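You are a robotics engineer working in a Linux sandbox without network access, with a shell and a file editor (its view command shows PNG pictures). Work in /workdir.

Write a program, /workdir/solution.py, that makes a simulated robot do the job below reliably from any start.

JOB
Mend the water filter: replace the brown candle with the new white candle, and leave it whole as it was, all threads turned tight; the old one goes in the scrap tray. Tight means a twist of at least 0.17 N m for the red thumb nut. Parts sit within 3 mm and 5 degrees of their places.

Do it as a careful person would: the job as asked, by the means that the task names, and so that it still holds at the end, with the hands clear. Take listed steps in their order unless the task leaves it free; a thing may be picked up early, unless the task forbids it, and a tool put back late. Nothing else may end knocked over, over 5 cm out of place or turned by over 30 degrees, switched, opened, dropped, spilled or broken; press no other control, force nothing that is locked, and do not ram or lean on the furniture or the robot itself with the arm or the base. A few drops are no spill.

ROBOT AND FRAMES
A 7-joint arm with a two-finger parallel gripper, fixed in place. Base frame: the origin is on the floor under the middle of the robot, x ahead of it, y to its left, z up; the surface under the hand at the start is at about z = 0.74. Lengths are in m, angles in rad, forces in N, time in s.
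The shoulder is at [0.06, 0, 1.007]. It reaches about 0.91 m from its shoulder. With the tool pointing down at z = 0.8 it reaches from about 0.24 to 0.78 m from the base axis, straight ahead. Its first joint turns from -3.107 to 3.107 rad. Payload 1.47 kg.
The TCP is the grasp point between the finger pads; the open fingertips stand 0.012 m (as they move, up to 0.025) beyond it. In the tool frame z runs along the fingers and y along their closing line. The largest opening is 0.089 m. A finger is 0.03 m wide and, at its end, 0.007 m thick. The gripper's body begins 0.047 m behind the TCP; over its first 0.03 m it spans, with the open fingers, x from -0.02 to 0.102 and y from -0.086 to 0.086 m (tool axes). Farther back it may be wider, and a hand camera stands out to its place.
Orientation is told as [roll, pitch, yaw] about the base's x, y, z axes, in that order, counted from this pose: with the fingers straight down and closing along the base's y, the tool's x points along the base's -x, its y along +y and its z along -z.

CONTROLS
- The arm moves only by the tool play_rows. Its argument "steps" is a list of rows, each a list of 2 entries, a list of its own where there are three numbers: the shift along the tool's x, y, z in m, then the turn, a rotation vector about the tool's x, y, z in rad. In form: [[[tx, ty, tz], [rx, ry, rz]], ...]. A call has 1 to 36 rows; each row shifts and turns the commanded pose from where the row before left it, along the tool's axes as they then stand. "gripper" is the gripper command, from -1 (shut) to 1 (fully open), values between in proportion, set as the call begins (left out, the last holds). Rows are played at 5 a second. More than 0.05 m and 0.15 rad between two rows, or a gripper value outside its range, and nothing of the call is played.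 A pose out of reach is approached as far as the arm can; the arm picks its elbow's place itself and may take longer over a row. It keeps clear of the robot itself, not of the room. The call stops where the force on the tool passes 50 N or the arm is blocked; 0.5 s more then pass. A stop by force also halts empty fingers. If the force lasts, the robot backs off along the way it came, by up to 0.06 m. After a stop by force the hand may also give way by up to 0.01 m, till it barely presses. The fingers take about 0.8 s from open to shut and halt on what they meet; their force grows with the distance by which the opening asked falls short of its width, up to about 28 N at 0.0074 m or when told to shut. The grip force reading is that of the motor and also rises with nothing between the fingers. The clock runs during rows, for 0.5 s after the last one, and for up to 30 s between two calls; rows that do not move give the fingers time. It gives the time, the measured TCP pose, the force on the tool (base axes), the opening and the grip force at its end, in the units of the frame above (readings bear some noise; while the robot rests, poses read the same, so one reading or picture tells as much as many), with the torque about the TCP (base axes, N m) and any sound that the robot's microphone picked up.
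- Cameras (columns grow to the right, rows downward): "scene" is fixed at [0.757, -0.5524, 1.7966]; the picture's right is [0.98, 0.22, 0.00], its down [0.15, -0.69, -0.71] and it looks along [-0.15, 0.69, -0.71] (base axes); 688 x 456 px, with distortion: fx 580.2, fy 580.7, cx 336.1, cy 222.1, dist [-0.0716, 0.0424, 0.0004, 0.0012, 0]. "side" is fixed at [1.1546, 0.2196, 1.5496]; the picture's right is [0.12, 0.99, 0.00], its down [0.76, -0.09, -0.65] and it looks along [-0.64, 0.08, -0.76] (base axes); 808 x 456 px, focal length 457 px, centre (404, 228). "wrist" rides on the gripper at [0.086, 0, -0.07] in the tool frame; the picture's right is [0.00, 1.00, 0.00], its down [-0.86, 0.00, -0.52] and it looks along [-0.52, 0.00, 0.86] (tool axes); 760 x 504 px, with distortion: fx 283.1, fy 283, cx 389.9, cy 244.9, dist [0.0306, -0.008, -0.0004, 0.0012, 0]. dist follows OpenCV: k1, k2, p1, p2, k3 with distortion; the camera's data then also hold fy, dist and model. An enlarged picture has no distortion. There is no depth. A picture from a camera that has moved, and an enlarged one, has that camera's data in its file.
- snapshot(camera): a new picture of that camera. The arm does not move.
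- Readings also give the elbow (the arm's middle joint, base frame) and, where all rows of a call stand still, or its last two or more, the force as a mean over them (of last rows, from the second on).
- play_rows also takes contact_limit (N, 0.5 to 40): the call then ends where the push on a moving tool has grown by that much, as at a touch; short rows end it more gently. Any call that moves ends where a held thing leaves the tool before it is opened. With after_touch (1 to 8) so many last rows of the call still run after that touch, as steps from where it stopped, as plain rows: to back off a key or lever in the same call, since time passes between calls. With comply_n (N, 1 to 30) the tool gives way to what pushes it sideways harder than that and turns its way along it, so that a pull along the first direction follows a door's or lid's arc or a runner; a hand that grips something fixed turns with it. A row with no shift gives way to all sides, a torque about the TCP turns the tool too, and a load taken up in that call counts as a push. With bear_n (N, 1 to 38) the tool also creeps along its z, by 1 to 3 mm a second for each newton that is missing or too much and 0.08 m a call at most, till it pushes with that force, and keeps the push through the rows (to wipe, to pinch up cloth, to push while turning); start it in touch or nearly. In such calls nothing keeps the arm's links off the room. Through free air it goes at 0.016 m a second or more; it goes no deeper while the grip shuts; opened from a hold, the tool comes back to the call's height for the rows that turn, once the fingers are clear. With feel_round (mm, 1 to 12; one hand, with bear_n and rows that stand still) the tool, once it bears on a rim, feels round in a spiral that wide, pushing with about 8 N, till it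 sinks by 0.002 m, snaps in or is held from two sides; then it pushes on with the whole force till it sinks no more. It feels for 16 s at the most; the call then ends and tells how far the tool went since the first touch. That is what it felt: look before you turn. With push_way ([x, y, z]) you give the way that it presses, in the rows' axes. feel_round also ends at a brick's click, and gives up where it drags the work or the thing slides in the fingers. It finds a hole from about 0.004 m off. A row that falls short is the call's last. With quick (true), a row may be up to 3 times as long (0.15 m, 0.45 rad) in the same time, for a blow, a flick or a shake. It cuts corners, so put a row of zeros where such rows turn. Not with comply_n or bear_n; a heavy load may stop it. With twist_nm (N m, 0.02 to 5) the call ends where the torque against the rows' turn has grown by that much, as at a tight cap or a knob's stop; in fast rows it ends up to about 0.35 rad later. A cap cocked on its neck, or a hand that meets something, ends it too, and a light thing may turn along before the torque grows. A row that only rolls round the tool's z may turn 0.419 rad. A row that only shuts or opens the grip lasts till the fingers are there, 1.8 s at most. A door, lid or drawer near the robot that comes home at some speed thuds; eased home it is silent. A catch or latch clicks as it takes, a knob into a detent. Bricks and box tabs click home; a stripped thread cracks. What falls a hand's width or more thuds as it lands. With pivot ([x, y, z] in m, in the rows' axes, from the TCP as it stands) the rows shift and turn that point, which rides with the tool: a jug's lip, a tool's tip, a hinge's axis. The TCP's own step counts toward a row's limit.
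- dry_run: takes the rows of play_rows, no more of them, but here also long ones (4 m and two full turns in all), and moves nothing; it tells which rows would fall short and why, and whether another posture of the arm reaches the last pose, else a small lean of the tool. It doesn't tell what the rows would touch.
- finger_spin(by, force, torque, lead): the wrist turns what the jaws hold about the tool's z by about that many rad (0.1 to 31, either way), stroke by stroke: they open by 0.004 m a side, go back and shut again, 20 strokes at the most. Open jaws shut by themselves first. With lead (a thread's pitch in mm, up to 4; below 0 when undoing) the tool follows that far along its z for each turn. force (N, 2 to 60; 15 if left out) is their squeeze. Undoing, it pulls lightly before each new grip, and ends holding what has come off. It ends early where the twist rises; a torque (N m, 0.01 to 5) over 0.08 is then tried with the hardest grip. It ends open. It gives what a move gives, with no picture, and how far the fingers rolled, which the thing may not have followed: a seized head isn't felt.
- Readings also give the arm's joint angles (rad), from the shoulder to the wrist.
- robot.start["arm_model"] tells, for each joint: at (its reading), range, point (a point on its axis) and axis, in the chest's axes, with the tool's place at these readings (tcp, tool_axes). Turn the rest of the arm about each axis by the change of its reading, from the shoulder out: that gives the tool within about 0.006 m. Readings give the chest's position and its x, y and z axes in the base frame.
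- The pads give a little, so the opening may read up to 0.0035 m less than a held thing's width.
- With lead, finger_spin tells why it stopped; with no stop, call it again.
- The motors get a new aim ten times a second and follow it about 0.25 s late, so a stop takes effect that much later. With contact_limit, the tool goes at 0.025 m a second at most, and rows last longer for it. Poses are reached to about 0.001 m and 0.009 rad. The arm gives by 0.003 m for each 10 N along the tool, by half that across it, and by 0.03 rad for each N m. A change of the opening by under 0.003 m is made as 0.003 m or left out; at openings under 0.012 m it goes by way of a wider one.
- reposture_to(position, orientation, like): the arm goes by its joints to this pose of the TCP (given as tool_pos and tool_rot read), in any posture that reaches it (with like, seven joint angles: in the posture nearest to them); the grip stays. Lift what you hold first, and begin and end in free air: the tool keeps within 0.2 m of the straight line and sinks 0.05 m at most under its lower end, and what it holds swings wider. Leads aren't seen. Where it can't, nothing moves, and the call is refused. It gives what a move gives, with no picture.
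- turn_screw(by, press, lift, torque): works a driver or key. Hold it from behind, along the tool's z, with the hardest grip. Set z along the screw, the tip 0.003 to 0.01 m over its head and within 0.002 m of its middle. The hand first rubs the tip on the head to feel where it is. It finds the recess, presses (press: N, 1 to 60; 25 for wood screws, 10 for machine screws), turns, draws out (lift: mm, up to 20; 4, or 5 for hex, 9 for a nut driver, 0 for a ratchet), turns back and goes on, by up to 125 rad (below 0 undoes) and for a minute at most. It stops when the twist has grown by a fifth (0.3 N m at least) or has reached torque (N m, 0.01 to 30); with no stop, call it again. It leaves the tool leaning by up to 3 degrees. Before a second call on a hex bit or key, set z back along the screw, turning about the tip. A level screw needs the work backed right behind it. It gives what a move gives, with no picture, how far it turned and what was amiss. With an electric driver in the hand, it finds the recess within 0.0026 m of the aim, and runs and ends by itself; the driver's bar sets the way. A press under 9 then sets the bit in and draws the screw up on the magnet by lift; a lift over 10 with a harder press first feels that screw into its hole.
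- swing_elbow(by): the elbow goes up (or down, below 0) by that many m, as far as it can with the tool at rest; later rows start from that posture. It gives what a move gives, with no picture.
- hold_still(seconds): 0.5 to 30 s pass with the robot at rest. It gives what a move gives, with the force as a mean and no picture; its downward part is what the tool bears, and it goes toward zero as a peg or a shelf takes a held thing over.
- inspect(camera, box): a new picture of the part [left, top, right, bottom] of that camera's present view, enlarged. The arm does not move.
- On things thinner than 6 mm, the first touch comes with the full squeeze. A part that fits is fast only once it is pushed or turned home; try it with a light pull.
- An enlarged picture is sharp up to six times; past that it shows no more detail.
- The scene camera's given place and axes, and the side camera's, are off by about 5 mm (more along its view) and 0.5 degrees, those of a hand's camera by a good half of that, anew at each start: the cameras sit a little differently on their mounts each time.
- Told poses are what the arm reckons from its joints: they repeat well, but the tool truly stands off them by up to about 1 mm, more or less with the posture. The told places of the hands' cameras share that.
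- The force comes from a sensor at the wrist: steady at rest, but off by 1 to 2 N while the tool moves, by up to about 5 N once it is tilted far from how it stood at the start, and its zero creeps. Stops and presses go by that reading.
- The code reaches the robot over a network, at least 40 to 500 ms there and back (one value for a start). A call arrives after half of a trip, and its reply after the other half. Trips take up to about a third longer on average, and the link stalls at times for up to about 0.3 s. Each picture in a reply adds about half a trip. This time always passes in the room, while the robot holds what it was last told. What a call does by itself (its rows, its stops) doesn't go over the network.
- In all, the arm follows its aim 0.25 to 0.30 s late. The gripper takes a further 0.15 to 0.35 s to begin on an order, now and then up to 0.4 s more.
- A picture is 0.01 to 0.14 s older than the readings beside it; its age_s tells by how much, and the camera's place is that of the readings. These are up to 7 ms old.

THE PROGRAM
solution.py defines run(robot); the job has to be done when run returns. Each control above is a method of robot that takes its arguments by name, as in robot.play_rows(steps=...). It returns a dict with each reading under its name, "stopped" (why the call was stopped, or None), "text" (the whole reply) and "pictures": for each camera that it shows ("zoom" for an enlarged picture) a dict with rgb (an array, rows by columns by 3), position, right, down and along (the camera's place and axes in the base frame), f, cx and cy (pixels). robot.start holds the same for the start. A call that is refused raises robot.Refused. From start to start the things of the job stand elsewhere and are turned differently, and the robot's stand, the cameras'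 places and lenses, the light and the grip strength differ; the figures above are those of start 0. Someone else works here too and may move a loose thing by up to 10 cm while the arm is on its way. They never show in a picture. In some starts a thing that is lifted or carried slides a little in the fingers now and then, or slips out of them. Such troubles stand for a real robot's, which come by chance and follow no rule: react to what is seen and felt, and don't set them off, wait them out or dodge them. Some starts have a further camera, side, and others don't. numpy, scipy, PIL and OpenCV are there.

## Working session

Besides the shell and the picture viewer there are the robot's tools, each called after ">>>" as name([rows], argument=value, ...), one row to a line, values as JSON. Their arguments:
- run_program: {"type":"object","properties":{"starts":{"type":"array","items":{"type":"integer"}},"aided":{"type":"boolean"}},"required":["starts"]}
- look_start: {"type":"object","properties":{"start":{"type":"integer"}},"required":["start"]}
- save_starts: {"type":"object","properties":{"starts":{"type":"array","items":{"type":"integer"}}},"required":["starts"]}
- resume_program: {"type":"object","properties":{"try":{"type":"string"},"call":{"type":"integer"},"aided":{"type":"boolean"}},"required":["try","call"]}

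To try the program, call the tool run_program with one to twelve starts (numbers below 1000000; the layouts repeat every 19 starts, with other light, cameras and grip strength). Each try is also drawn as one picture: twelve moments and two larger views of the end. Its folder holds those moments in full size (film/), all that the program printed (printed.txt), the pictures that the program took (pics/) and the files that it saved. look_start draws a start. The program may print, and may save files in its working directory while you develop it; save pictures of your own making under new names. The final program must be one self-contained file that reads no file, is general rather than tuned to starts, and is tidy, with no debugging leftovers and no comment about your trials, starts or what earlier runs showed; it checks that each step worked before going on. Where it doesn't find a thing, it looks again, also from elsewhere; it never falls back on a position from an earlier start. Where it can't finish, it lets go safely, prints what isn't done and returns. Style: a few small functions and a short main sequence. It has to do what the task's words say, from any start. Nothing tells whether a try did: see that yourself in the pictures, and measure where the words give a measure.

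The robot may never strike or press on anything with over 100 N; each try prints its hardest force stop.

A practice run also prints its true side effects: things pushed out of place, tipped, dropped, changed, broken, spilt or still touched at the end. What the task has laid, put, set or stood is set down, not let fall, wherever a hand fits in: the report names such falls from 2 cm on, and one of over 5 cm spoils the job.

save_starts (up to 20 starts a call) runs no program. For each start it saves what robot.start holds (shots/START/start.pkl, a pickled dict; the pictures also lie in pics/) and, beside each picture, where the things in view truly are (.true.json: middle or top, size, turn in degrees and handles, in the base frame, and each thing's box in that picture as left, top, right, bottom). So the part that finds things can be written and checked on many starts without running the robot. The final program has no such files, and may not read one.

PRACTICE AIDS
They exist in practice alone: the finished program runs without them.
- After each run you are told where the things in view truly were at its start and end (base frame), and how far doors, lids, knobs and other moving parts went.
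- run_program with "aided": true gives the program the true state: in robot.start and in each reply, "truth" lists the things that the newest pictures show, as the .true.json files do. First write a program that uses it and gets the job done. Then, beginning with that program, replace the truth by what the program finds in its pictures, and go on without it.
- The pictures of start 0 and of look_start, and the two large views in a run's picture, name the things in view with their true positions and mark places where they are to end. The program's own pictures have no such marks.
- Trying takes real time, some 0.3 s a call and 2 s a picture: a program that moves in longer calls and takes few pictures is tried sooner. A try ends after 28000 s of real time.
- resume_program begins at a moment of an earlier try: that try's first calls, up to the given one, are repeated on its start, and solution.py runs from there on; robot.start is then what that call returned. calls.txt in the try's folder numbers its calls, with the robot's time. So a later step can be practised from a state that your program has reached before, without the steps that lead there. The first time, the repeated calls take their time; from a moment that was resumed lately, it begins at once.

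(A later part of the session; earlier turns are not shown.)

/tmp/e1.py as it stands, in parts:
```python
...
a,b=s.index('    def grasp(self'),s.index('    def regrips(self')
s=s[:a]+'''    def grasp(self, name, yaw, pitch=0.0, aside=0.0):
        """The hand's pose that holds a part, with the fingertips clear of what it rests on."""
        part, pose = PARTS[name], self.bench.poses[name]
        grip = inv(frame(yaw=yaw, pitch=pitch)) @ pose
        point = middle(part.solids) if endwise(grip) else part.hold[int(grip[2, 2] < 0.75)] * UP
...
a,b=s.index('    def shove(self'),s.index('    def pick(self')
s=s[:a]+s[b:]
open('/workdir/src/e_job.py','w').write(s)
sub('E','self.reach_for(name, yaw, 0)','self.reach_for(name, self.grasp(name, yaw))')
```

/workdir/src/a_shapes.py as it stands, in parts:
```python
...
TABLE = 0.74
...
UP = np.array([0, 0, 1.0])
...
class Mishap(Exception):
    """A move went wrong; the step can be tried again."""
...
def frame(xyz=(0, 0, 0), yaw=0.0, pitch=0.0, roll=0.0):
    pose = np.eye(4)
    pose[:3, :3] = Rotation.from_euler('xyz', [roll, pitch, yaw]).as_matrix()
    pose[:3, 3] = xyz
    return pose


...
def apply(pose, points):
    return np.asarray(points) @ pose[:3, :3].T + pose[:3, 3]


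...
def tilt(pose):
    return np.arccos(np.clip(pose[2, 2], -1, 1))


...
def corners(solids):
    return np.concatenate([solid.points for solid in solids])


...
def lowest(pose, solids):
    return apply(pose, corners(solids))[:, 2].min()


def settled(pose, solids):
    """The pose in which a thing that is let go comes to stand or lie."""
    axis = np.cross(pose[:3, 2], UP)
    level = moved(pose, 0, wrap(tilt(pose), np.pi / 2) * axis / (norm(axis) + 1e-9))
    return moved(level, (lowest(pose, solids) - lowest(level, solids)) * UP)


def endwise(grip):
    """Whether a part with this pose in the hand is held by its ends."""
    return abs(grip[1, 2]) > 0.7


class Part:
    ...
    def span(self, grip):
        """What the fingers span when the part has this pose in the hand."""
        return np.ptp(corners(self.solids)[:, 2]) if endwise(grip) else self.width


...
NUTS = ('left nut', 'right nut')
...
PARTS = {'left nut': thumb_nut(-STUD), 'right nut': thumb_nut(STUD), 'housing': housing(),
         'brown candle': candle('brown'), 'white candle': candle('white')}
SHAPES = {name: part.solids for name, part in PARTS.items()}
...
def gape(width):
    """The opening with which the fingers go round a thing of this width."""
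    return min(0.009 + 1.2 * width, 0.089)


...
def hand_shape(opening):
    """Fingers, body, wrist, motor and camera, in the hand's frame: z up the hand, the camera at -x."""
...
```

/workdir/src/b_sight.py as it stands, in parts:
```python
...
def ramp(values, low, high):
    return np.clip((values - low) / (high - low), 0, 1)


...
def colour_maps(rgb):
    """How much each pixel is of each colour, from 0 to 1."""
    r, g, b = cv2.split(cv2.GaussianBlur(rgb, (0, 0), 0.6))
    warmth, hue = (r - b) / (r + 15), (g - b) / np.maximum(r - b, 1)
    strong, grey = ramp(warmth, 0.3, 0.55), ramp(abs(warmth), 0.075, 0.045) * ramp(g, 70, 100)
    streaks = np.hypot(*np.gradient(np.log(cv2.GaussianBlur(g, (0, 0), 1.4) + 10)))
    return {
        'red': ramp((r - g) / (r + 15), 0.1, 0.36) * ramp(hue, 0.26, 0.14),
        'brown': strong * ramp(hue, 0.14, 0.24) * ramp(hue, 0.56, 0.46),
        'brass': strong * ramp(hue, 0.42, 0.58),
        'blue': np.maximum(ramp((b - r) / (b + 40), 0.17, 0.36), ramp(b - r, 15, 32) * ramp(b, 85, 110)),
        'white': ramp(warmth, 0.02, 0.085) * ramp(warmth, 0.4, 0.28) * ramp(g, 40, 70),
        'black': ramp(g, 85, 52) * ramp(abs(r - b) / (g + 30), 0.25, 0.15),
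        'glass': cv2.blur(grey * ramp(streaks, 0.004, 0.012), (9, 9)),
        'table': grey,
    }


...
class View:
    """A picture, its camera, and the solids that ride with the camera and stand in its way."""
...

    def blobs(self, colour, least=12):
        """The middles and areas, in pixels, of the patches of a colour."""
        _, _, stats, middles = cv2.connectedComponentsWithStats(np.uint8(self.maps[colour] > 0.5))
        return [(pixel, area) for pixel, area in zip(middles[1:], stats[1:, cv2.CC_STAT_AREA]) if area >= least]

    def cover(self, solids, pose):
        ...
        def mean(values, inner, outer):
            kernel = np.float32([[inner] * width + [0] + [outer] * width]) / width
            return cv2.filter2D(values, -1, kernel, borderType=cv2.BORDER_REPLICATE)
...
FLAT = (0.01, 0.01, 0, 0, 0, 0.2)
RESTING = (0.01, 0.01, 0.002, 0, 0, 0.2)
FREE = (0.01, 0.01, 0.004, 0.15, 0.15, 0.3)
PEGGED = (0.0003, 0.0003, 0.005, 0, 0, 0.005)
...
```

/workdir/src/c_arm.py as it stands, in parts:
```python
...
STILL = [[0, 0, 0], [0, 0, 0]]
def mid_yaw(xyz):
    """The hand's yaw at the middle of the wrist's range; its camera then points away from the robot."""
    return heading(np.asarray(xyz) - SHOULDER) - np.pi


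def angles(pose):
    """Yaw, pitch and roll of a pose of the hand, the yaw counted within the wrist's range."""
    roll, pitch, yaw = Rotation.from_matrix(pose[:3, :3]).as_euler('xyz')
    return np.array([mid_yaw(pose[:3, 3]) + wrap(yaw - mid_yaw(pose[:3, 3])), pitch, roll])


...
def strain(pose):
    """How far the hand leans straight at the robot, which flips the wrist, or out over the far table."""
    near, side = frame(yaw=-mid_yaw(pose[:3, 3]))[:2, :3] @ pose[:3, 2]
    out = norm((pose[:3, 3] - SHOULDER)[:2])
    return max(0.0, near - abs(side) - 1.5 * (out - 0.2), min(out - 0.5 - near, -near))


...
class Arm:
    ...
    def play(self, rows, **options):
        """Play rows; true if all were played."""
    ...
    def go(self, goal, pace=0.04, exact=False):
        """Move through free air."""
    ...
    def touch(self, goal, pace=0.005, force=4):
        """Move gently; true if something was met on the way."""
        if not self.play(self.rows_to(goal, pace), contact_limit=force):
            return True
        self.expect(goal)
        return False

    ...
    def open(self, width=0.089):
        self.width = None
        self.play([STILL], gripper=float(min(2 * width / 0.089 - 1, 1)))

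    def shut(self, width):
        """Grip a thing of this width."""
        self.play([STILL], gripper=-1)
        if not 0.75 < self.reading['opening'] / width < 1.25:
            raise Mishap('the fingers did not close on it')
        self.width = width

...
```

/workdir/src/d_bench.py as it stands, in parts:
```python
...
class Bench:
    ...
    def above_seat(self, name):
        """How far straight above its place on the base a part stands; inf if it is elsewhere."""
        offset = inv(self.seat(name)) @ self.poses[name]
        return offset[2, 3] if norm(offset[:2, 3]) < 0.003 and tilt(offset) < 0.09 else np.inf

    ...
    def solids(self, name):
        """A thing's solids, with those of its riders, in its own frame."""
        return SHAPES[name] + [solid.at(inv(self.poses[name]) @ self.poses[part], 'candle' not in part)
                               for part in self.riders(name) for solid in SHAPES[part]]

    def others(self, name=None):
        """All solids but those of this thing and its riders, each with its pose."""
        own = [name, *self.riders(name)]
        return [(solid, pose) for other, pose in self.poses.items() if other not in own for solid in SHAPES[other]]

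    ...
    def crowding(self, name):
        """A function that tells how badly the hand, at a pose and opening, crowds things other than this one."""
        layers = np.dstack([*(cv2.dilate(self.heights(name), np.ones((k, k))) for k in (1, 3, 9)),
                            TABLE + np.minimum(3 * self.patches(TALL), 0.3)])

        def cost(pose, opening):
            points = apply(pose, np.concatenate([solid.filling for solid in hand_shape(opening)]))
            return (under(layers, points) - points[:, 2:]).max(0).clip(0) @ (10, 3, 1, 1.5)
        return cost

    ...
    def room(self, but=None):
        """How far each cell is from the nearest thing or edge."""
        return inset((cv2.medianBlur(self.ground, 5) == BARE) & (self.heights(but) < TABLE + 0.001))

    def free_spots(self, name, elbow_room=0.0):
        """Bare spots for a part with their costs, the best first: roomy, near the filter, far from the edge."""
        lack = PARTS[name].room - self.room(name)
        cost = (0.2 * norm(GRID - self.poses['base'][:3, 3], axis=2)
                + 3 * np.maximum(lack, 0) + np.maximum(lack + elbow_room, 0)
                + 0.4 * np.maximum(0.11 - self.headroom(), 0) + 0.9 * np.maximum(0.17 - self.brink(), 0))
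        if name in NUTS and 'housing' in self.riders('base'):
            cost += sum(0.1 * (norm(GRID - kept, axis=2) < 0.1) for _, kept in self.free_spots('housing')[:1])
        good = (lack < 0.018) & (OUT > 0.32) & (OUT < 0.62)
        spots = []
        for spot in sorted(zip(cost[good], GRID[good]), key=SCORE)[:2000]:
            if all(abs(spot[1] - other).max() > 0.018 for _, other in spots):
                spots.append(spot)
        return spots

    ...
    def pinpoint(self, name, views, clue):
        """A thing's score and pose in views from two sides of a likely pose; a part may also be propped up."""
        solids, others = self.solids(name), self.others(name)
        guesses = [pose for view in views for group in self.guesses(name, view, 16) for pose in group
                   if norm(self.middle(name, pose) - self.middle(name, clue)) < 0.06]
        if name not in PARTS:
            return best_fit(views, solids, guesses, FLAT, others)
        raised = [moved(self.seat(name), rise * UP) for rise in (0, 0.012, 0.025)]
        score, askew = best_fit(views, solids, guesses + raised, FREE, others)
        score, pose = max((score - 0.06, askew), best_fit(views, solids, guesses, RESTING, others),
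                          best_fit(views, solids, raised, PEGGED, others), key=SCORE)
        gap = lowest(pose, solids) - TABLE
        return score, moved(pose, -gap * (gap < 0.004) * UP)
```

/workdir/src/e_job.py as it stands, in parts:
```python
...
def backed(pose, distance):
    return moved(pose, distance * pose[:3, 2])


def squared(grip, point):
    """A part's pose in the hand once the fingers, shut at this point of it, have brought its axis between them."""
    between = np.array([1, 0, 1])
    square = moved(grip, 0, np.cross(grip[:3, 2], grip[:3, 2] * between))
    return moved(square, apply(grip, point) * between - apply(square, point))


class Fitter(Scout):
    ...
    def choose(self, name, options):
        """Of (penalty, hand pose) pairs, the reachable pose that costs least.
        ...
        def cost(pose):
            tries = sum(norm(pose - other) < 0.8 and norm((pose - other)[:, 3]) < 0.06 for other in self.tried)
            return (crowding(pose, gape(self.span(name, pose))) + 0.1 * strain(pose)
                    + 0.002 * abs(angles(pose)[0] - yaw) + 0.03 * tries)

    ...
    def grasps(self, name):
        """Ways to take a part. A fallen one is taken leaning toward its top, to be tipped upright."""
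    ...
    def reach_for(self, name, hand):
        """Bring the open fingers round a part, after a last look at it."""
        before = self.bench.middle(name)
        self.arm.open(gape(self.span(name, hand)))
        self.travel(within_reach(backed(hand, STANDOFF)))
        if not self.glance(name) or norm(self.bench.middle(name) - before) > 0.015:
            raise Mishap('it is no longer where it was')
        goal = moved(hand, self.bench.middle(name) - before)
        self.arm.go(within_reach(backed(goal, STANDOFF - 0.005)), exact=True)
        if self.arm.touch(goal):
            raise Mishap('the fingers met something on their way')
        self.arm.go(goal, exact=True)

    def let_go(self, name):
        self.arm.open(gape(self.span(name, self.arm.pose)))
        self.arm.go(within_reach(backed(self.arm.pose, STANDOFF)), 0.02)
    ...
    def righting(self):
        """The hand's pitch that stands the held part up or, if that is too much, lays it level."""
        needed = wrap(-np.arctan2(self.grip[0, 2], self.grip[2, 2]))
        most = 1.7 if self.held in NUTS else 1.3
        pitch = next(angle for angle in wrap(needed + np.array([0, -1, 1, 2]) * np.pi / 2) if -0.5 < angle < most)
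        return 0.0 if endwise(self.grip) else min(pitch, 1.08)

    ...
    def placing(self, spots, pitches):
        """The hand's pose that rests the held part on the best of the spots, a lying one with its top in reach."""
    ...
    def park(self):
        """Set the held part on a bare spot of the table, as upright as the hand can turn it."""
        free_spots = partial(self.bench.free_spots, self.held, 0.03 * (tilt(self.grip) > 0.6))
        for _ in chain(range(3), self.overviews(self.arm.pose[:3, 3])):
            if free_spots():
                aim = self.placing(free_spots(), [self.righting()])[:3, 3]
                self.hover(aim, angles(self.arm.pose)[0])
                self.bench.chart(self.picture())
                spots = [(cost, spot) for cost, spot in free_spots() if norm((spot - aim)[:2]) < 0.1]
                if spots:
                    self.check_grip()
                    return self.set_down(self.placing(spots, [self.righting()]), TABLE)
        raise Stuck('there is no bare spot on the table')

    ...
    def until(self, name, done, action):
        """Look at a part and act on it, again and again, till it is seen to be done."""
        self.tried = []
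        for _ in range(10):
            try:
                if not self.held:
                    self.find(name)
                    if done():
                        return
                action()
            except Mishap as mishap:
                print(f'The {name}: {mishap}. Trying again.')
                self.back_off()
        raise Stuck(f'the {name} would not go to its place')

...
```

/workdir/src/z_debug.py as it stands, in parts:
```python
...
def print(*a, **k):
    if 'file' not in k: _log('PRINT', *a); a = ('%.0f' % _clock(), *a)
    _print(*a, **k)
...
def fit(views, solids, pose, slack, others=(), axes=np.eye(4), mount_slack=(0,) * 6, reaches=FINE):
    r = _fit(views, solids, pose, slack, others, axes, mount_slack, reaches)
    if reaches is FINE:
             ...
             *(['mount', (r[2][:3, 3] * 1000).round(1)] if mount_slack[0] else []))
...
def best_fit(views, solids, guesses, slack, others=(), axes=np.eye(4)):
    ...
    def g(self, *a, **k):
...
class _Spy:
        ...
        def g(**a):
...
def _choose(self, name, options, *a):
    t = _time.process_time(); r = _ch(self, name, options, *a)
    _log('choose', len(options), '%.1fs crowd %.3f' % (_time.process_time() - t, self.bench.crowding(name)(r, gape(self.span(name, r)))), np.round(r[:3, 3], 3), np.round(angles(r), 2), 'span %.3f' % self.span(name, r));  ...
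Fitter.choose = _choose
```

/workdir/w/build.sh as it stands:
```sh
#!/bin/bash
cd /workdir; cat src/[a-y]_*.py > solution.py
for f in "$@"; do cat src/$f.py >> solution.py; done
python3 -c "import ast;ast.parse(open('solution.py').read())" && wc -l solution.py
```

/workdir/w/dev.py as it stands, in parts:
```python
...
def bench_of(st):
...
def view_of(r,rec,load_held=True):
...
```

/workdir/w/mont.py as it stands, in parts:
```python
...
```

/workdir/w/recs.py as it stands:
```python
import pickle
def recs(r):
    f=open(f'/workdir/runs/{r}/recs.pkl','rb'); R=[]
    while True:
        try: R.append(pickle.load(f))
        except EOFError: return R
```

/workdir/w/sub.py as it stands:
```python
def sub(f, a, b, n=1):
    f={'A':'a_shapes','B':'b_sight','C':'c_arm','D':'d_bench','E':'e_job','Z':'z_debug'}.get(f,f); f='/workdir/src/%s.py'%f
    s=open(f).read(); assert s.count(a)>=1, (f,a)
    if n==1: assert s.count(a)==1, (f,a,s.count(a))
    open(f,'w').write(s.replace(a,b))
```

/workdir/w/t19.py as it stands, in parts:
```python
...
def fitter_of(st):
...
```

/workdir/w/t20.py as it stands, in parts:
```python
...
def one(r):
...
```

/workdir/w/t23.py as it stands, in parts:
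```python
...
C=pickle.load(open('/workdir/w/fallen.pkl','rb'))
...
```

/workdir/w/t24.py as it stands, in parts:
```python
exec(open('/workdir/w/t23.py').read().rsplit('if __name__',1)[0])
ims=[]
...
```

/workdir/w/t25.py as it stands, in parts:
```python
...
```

View /workdir/w/m.png

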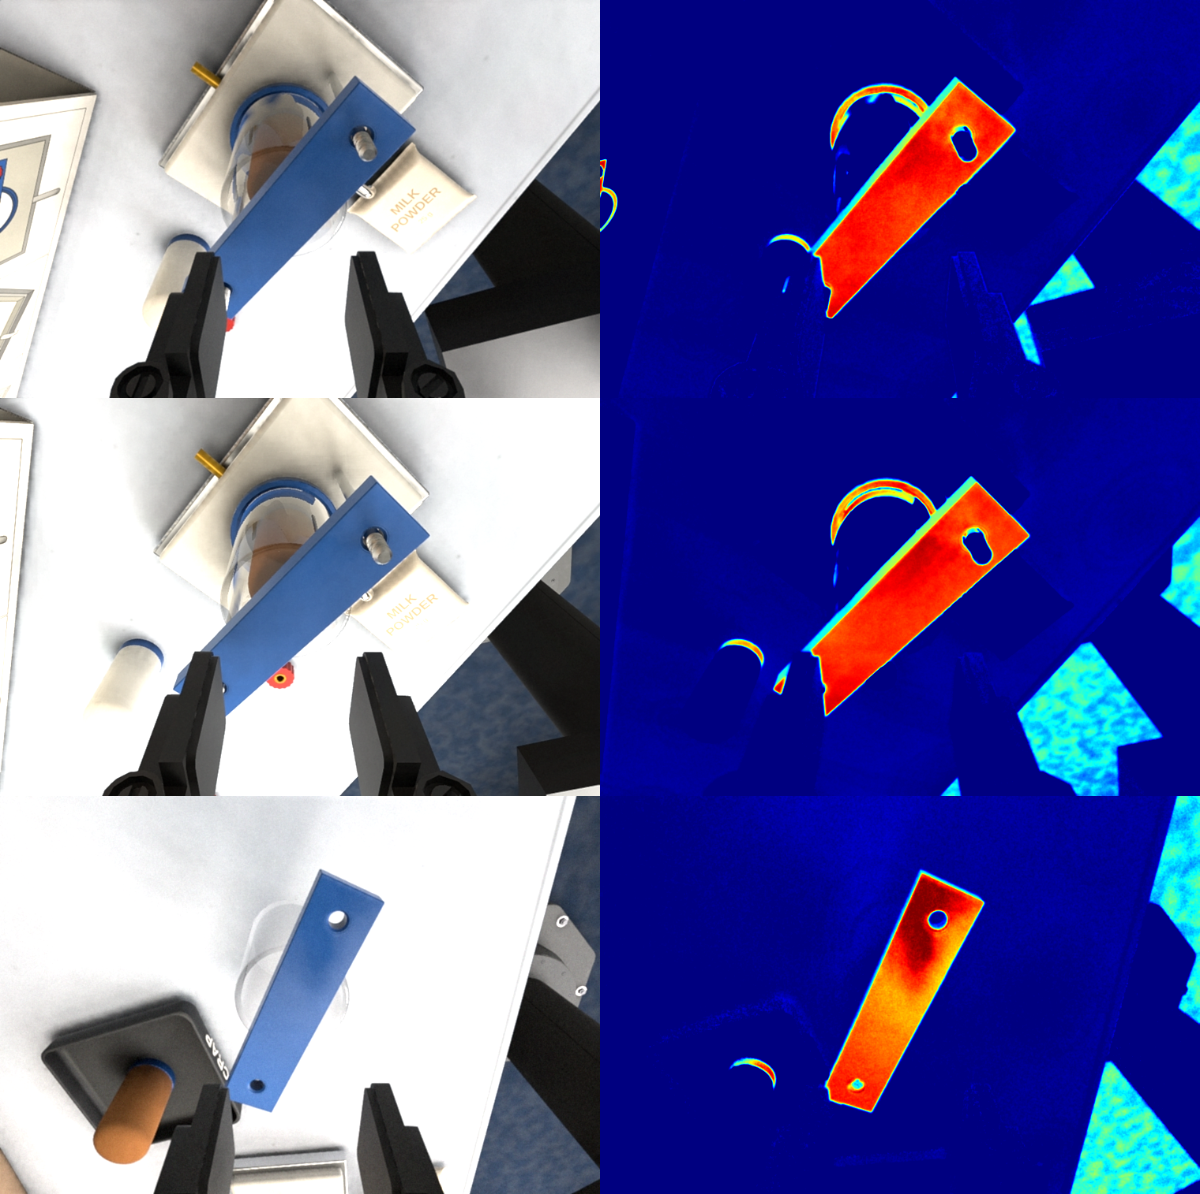

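```bash
cd /workdir; cat w/t20.py; cat > w/t27.py <<'EOF'
# regression of glance / pinpoint on aided runs
exec(open('/workdir/w/dev.py').read())
import os
if 'NEW' in sys.argv:
    _cm=colour_maps
    def colour_maps(rgb):
        m=_cm(rgb); r,g,b=cv2.split(cv2.GaussianBlur(rgb,(0,0),0.6)); m['blue']=0.4*m['blue']+0.6*np.maximum(m['blue'],ramp((b-r)/(b+40),0.08,0.18)); return m
    _bl=View.blobs
    def blobs(self,colour,least=12):
        _, _, stats, middles = cv2.connectedComponentsWithStats(np.uint8(self.maps[colour] > (0.75 if colour=='blue' else 0.5)))
        return [(pixel, area) for pixel, area in zip(middles[1:], stats[1:, cv2.CC_STAT_AREA]) if area >= least]
    View.blobs=blobs
def err(x,name,pose):
    key={'left nut':'red thumb nut','right nut':'red thumb nut','housing':'filter housing','base':'filter base','tray':'scrap tray'}.get(name,name)
    c=apply(pose,(0,0,corners(SHAPES[name])[:,2].max()/2))
    if name=='base': c=apply(pose,(0,-0.0085,0.074))
    T=sorted((t for t in x['truth'] if t['name']==key),key=lambda t:norm(np.array(t.get('centre',t.get('top')))-c))
    return (*((c-T[0].get('centre',T[0].get('top')))*1000), np.degrees(tilt(pose))-T[0].get('tilt',0)) if T else None
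if __name__=='__main__':
  res={}
  for r in sorted(os.path.basename(d) for d in glob.glob('/workdir/runs/026*')):
    for x in recs(r):
        if x['kind']!='pic': continue
        ch=x['chain']; b=bench_of(x['state']); st=x['state']
        if len(ch)>1 and ch[1][0]=='glance':
            name=ch[1][1]
            if name in NUTS or name=='tray': continue
            pose=b.poses[name]; e0=err(x,name,pose)
            if e0 is None or norm(e0[:3])>12 or abs(e0[3])>10: continue
            slack=FREE if name=='housing' and tilt(pose)>0.3 else FLAT
            if name in PARTS and b.above_seat(name)<0.03: slack=PEGGED
            s,p,_=fit([view_of(r,x)],b.solids(name),pose,slack,b.others(name)); res.setdefault(('glance',name,slack==PEGGED),[]).append((s,*err(x,name,p)))
        elif ch[0][0]=='check_grip' and st['held'] not in NUTS:
            name=st['held']; hand=frame(st['reading']['tool_pos'],*st['reading']['tool_rot'][::-1]); v=view_of(r,x,False)
            guesses=[hand@frame(-d*UP,pitch=sw)@st['grip'] for d in (0,0.012,0.028) for sw in (0,-0.25,0.25)]
            s,p=best_fit([v],SHAPES[name],guesses,(0.002,0.001,0.005,0.005,0.1,0.03),b.others(),hand); e=err(x,name,p)
            if e: res.setdefault(('grip',name,False),[]).append((s,*e))
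  for k,v in sorted(res.items()):
    a=np.array(v); print(k,len(a),'score mean %.2f min %.2f'%(a[:,0].mean(),a[:,0].min()),'xy rms %.2f max %.1f'%(np.sqrt((a[:,1:3]**2).sum(1).mean()),norm(a[:,1:3],axis=1).max()),'z %.2f sd %.2f'%(a[:,3].mean(),a[:,3].std()),'tilt %.1f'%abs(a[:,4]).max())
EOF
(timeout 550 python3 w/t27.py > /tmp/old.txt & timeout 550 python3 w/t27.py NEW > /tmp/new.txt; wait); cat /tmp/old.txt; echo; cat /tmp/new.txt
```

```text
exec(open('/workdir/w/dev.py').read())
import os
from multiprocessing import Pool
KEY={'left nut': 'red thumb nut', 'right nut': 'red thumb nut', 'housing': 'filter housing', 'base': 'filter base', 'tray': 'scrap tray'}
def err(name,pose,truth):
    c = apply(pose, (0, 0, corners(SHAPES[name])[:, 2].max() / 2))
    T=sorted((t for t in truth if t['name']==KEY.get(name,name) and 'centre' in t),key=lambda t:norm(np.array(t['centre'])-c))
    return (norm(np.array(T[0]['centre'])-c)*1000,T[0].get('tilt'),T[0]['centre']) if T else (-1,None,None)
def one(r):
    out=[]; R=[x for x in recs(r) if x['kind']=='pic']; pend=[]; first=None
    for x in R:
        ch=[c[0] for c in x['chain']]; name=next((c[1] for c in x['chain'] if c[1]),None)
        if name not in PARTS: continue
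        if ch[:2]==['overviews','clues'] and 'L' in sys.argv[1] and prev!='overviews':
            b=bench_of(x['state']); v=view_of(r,x); b.chart(v); t=time.process_time(); pt=np.array(x['state']['reading']['tool_pos'])
            S=sorted([(s-0.7*norm((p[:3,3]-pt)[:2]),s,p) for s,p in b.sightings(name,v) if s>0.3],key=lambda q:-q[0])
            out.append(('loc',r,x['pic'],name,round(time.process_time()-t,1),[(round(float(s),2),round(err(name,p,x['truth'])[0]),round(np.degrees(tilt(p)))) for _,s,p in S[:4]],err(name,NOWHERE,x['truth'])[1:]))
        if ch[:2]==['close_up','search'] and 'P' in sys.argv[1]:
            pend.append(x)
            if len(pend)==2:
                b=bench_of(x['state']); vs=[view_of(r,y) for y in pend]; pend=[]; t=time.process_time()
                near=vs[1].at_height(vs[1].size/2,0.77); clue=frame(near-middle(SHAPES[name]))
                s,p=b.pinpoint(name,vs,clue); e=err(name,p,x['truth'])
                out.append(('pin',r,x['pic'],name,round(time.process_time()-t,1),round(float(s),2),round(e[0],1),round(np.degrees(tilt(p))),e[1],round(norm(near[:2]-e[2][:2]),2) if e[2] else None))
        prev=ch[0]
    return out
if __name__=='__main__':
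    runs=sorted(os.path.basename(d) for p in sys.argv[2:] for d in glob.glob('/workdir/runs/%s*'%p) if os.path.exists(d+'/recs.pkl'))
    with Pool(os.cpu_count()) as P: res=sum(P.map(one,runs,1),[])
    L=[o for o in res if o[0]=='loc']; good=[o for o in L if o[5] and 0<=o[5][0][1]<30]
    print('loc',len(L),'good',len(good),'lowest',sorted(o[5][0][0] for o in good)[:8],'max t',max([o[4] for o in L]+[0]))
    for o in L:
        if o not in good and (o[5] or o[6][1] and o[6][1][2]>0.5): print(*o)
    L=[o for o in res if o[0]=='pin']; good=[o for o in L if o[5]>0.56 and 0<=o[6]<4 and abs(o[7]-o[8])<8]
    print('pin',len(L),'good',len(good),'lowest',sorted(o[5] for o in good)[:12],'max t',max([o[4] for o in L]+[0]))
    for o in L:
        if o not in good and (o[5]>0.4 or o[9] is not None and o[9]<0.06): print(*o)
('glance', 'base', False) 92 score mean 0.88 min 0.80 xy rms 1.64 max 2.6 z -0.03 sd 0.10 tilt 0.0
('glance', 'brown candle', False) 8 score mean 0.89 min 0.85 xy rms 0.89 max 1.5 z -0.12 sd 0.22 tilt 0.0
('glance', 'brown candle', True) 22 score mean 0.70 min 0.64 xy rms 1.10 max 1.7 z 0.74 sd 0.31 tilt 0.0
('glance', 'housing', False) 36 score mean 0.83 min 0.67 xy rms 1.62 max 5.8 z 0.79 sd 1.13 tilt 2.5
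('glance', 'housing', True) 30 score mean 0.81 min 0.51 xy rms 1.52 max 4.6 z 0.27 sd 0.68 tilt 4.0
('glance', 'white candle', False) 35 score mean 0.83 min 0.45 xy rms 1.11 max 2.1 z -0.15 sd 0.63 tilt 0.0
('glance', 'white candle', True) 8 score mean 0.66 min 0.63 xy rms 0.87 max 1.2 z 0.56 sd 0.32 tilt 0.0
('grip', 'brown candle', False) 8 score mean 0.74 min 0.70 xy rms 1.06 max 2.3 z -0.16 sd 0.34 tilt 0.6
('grip', 'housing', False) 18 score mean 0.80 min 0.61 xy rms 1.69 max 4.4 z -0.16 sd 0.74 tilt 3.0
('grip', 'white candle', False) 9 score mean 0.74 min 0.65 xy rms 1.88 max 4.5 z -0.60 sd 1.32 tilt 1.9

('glance', 'base', False) 92 score mean 0.89 min 0.80 xy rms 1.66 max 2.6 z -0.03 sd 0.10 tilt 0.0
('glance', 'brown candle', False) 8 score mean 0.90 min 0.90 xy rms 0.89 max 1.5 z -0.12 sd 0.22 tilt 0.0
('glance', 'brown candle', True) 22 score mean 0.77 min 0.64 xy rms 1.13 max 1.7 z 0.75 sd 0.32 tilt 0.0
('glance', 'housing', False) 36 score mean 0.84 min 0.70 xy rms 1.53 max 5.8 z 0.79 sd 1.12 tilt 2.5
('glance', 'housing', True) 30 score mean 0.81 min 0.56 xy rms 1.52 max 4.6 z 0.36 sd 0.47 tilt 4.0
('glance', 'white candle', False) 35 score mean 0.86 min 0.45 xy rms 1.11 max 2.1 z -0.15 sd 0.63 tilt 0.0
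('glance', 'white candle', True) 8 score mean 0.75 min 0.65 xy rms 0.88 max 1.2 z 0.58 sd 0.32 tilt 0.0
('grip', 'brown candle', False) 8 score mean 0.78 min 0.74 xy rms 1.12 max 2.3 z -0.22 sd 0.41 tilt 1.6
('grip', 'housing', False) 18 score mean 0.80 min 0.59 xy rms 1.81 max 3.9 z -0.21 sd 1.13 tilt 3.5
('grip', 'white candle', False) 9 score mean 0.75 min 0.62 xy rms 1.37 max 2.2 z -0.34 sd 0.64 tilt 1.1
```

```bash
cd /workdir; python3 - <<'EOF'
exec(open('/workdir/w/sub.py').read())
sub('B','''        'blue': np.maximum(ramp((b - r) / (b + 40), 0.17, 0.36), ramp(b - r, 15, 32) * ramp(b, 85, 110)),
''','''        'blue': np.maximum(np.interp((b - r) / (b + 40), (0.08, 0.18, 0.36), (0, 0.6, 1)).astype(r.dtype),
                           ramp(b - r, 15, 32) * ramp(b, 85, 110)),
''')
sub('B','''    def blobs(self, colour, least=12):
        """The middles and areas, in pixels, of the patches of a colour."""
        _, _, stats, middles = cv2.connectedComponentsWithStats(np.uint8(self.maps[colour] > 0.5))
        return [(pixel, area) for pixel, area in zip(middles[1:], stats[1:, cv2.CC_STAT_AREA]) if area >= least]
''','''    def blobs(self, colour):
        """The middles and areas, in pixels, of the patches of a colour. The carpet is half blue."""
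        mask = self.maps[colour] > (0.8 if colour == 'blue' else 0.5)
        _, _, stats, middles = cv2.connectedComponentsWithStats(np.uint8(mask))
        return [(pixel, area) for pixel, area in zip(middles[1:], stats[1:, cv2.CC_STAT_AREA]) if area >= 12]
''')
sub('D','''        score, pose = max((score - 0.06, askew), best_fit(views, solids, guesses, RESTING, others),
''','''        score *= TABLE - 0.008 < lowest(askew, solids) < raised[-1][2, 3] + 0.005
        score, pose = max((score - 0.06, askew), best_fit(views, solids, guesses, RESTING, others),
''')
sub('C','''        self.play([STILL], gripper=-1)
        if not 0.75 < self.reading['opening'] / width < 1.25:''','''        if not (self.play([STILL], gripper=-1) and 0.75 < self.reading['opening'] / width < 1.25):''')
sub('D','''        """A function that tells how badly the hand, at a pose and opening, crowds things other than this one."""''','''        """A function that tells how badly the hand, at a pose and span, crowds things other than this one."""''')
sub('D','''        def cost(pose, opening):
            points = apply(pose, np.concatenate([solid.filling for solid in hand_shape(opening)]))
''','''        def cost(pose, span):
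            hand = hand_shape(span)[:2] + hand_shape(gape(span))
            points = apply(pose, np.concatenate([solid.filling for solid in hand]))
''')
sub('E','''crowding(pose, gape(self.span(name, pose)))''','''crowding(pose, self.span(name, pose))''')
sub('Z','(r, gape(self.span(name, r)))','(r, self.span(name, r))')
sub('E','''        if self.arm.touch(goal):
            raise Mishap('the fingers met something on their way')
        self.arm.go(goal, exact=True)
''','''        if self.arm.touch(goal):
            if norm(self.arm.pose[:3, 3] - goal[:3, 3]) > 0.005:
                raise Mishap('the fingers met something on their way')
            goal = backed(self.arm.pose, 0.003)
        self.arm.go(goal, exact=True)
''')
EOF
grep -n "gripper=-1" -A3 src/c_arm.py; grep -h -E "\. 1 -1 " runs/02[456]*/log.txt | cut -c1-220 | sed 's/  */ /g' | head; time timeout 570 python3 w/t20.py P 026 024_start29 024_start36
```

```text
135:        if not (self.play([STILL], gripper=-1) and 0.75 < self.reading['opening'] / width < 1.25):
136-            raise Mishap('the fingers did not close on it')
137-        self.width = width
138-
 673.4 . 1 -1 [0.5852, 0.1443, 0.8] j7 1.316 F [0.5, -0.3, 3.7] T 0.01 o 0.024 27.5 stopped in row 1: the force on the tool passed its
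loc 0 good 0 lowest [] max t 0
pin 75 good 57 lowest [0.72, 0.73, 0.73, 0.73, 0.74, 0.76, 0.76, 0.83, 0.84, 0.85, 0.86, 0.86] max t 9.3
pin 024_start29 54 housing 6.0 0.65 31.0 180 142 0.02
pin 024_start29 57 housing 4.3 0.63 9.2 152 142 0.06
pin 024_start29 59 housing 6.5 0.61 31.1 180 142 0.03
pin 024_start29 62 housing 4.5 0.6 31.1 180 142 0.04
pin 024_start29 65 housing 4.0 0.64 11.2 155 142 0.06
pin 024_start36 39 housing 4.8 0.79 21.7 11 15 0.06
pin 026_start42 28 housing 4.6 0.83 5.0 0 3 0.05
pin 026_start43 27 housing 4.4 0.82 8.3 8 5 0.05
pin 026_start46 29 housing 4.7 0.91 4.8 0 4 0.06
pin 026_start50 16 left nut 2.6 0.57 5.1 90 14 0.01
pin 026_start50 100 housing 0.1 0.0 845.0 0 90 0.03
pin 026_start50 104 housing 4.3 0.42 847.5 71 90 0.42
pin 026_start50 113 housing 1.2 0.52 839.3 50 90 0.35
pin 026_start50 124 housing 3.2 0.44 831.9 69 90 0.42
real	2m50.121s
user	5m29.219s
sys	0m0.455s
```

```bash
cd /workdir; python3 w/t25.py 026
```

```text
026_start41 {'left nut': 0.2, 'right nut': 0.16, 'housing': 0.2, 'brown candle': 0.21, 'white candle': 0.26}
026_start42 {'left nut': 0.16, 'right nut': 0.28, 'housing': 0.17, 'brown candle': 0.18, 'white candle': 0.23}
026_start43 {'left nut': 0.21, 'right nut': 0.11, 'housing': 0.19, 'brown candle': 0.19, 'white candle': 0.18}
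026_start44 {'left nut': 0.18, 'right nut': 0.19, 'housing': 0.35, 'brown candle': 0.21, 'white candle': 0.22}
026_start46 {'left nut': 0.19, 'right nut': 0.13, 'housing': 0.12, 'brown candle': 0.18, 'white candle': 0.19}
026_start47 {'left nut': 0.14, 'right nut': 0.22, 'housing': 0.17, 'brown candle': 0.2, 'white candle': 0.21}
026_start49 {'left nut': 0.32, 'right nut': 0.16, 'housing': 0.17, 'brown candle': 0.21, 'white candle': 0.22}
026_start50 {'left nut': 0.16, 'right nut': 0.18, 'housing': 0.13, 'brown candle': 0.17, 'white candle': 0.2}
```

View /workdir/w/m.png

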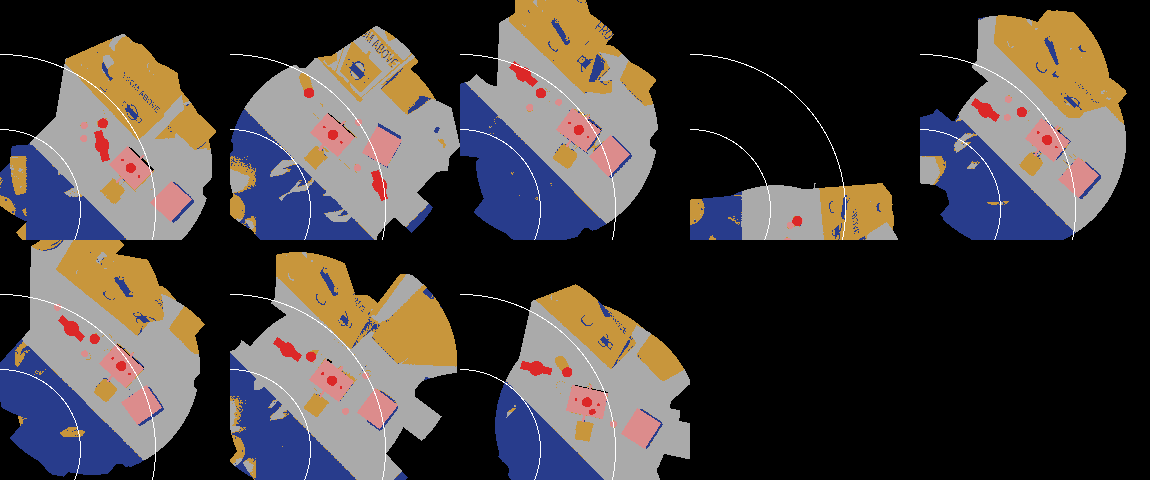

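```bash
cd /workdir; cat > w/t28.py <<'EOF'
exec(open('/workdir/w/t23.py').read().rsplit('if __name__',1)[0])
from multiprocessing import Pool
def setpose(f,h):
    r=dict(f.arm.reading); r['tool_pos']=h[:3,3].tolist(); r['tool_rot']=Rotation.from_matrix(h[:3,:3]).as_euler('xyz').tolist(); f.arm.reading=r
def cycle(k):
    r,step,name,st,pose=C[k]; f=fitter_of(st); f.held=None; old=f.bench.poses[name]; f.bench.poses[name]=pose; log=[]
    if 'brown' in name or tilt(pose)<0.2: return None
    try:
      for n in range(7):
        if tilt(f.bench.poses[name])<0.2: return k,name,round(tilt(pose),1),n,log
        hand=f.choose(name,f.grasps(name)); f.tried.append(hand); f.arm.width=f.span(name,hand)
        grip=inv(hand)@f.bench.poses.pop(name); f.held,f.grip=name,grip if endwise(grip) else squared(grip,PARTS[name].hold[0]*UP); setpose(f,hand)
        sp=f.bench.free_spots(name,0.03*(tilt(f.grip)>0.6)); g=f.placing(sp,[f.righting()])
        if 'T' in sys.argv: f.tried.append(g)
        if 'R' in sys.argv: f.tried=[]
        log.append(('E' if endwise(grip) else '')+'y%.1f p%.1f s%.2f>y%.1f p%.1f s%.2f'%(angles(hand)[0]-mid_yaw(hand[:3,3]),angles(hand)[1],strain(hand),angles(g)[0]-mid_yaw(g[:3,3]),angles(g)[1],strain(g)))
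        f.held=None; f.bench.poses[name]=settled(g@f.grip,SHAPES[name]); setpose(f,g)
    except Stuck as e: log.append('STUCK')
    return k,name,round(tilt(pose),1),9,log
if __name__=='__main__':
    with Pool(2) as P: R=[x for x in P.map(cycle,range(0,len(C),2)) if x]
    res={}
    for k,name,t,n,log in R: res.setdefault((name.split()[-1],float(t)),[]).append(n)
    for key,v in sorted(res.items()): print(key,np.bincount(v))
    for k,name,t,n,log in [x for x in R if x[3]>(3 if x[2]>3 else 2)][:14]: print(k,name,t,' | '.join(log))
EOF
time timeout 570 python3 w/t28.py T
```

```text
('candle', 1.6) [ 0  9 17  3  1]
('housing', 1.6) [ 0 16  6]
('nut', 1.6) [ 0 26 19]
('nut', 3.1) [0 0 7 6]
126 white candle 1.6 Ey0.7 p0.0 s0.00>y-0.4 p0.0 s0.00 | y1.2 p-0.3 s0.11>y-0.9 p-0.3 s0.19 | Ey0.7 p0.0 s0.00>y0.6 p0.0 s0.00 | y2.2 p-0.5 s0.00>y-1.4 p1.1 s0.00
128 white candle 1.6 Ey-0.3 p0.0 s0.00>y-0.5 p0.0 s0.00 | y1.1 p-0.0 s0.00>y0.8 p0.0 s0.00 | y-2.3 p-0.5 s0.00>y-1.1 p1.1 s0.00
130 white candle 1.6 Ey0.7 p-0.3 s0.22>y-0.4 p0.0 s0.00 | y1.1 p0.0 s0.00>y0.9 p0.0 s0.00 | y-2.2 p-0.5 s0.00>y-1.5 p1.1 s0.00
290 white candle 1.6 Ey-0.2 p0.0 s0.00>y-1.0 p0.0 s0.00 | y0.6 p0.3 s0.00>y-0.5 p0.3 s0.00 | y2.7 p-0.5 s0.00>y-0.5 p1.1 s0.00
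real	1m9.267s
user	2m10.594s
sys	0m0.543s
```

```bash
cd /workdir; python3 - <<'EOF'
exec(open('/workdir/w/sub.py').read())
sub('D','''        lack = PARTS[name].room - self.room(name)
''','''        room = self.room(name)
        lack = PARTS[name].room - room
''')
sub('D','np.maximum(lack + elbow_room, 0)','np.maximum(elbow_room - room, 0)')
sub('E','0.03 * (tilt(self.grip) > 0.6)','0.12 * (tilt(self.grip) > 0.6)')
sub('E','''        for _ in range(10):
            try:''','''        for _ in range(12):
            try:''')
EOF
sed -i 's/0.03\*(tilt/0.12*(tilt/' w/t28.py; time timeout 570 python3 w/t28.py T; w/build.sh z_debug z_slip
```

```text
('candle', 1.6) [ 0  9 17  3  1]
('housing', 1.6) [ 0 16  6]
('nut', 1.6) [ 0 26 19]
('nut', 3.1) [0 0 7 6]
126 white candle 1.6 Ey0.7 p0.0 s0.00>y-0.4 p0.0 s0.00 | y1.2 p-0.3 s0.11>y-0.9 p-0.3 s0.19 | Ey0.7 p0.0 s0.00>y0.6 p0.0 s0.00 | y2.2 p-0.5 s0.00>y-1.4 p1.1 s0.00
128 white candle 1.6 Ey-0.3 p0.0 s0.00>y-0.5 p0.0 s0.00 | y1.1 p-0.0 s0.00>y0.8 p0.0 s0.00 | y-2.3 p-0.5 s0.00>y-1.1 p1.1 s0.00
130 white candle 1.6 Ey0.7 p-0.3 s0.22>y-0.4 p0.0 s0.00 | y1.1 p0.0 s0.00>y0.9 p0.0 s0.00 | y-2.2 p-0.5 s0.00>y-1.5 p1.1 s0.00
290 white candle 1.6 Ey-0.2 p0.0 s0.00>y-1.0 p0.0 s0.00 | y0.6 p0.3 s0.00>y-0.5 p0.3 s0.00 | y2.7 p-0.5 s0.00>y-0.5 p1.1 s0.00
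1436 solution.py
real	1m4.537s
user	1m59.805s
sys	0m0.528s
```

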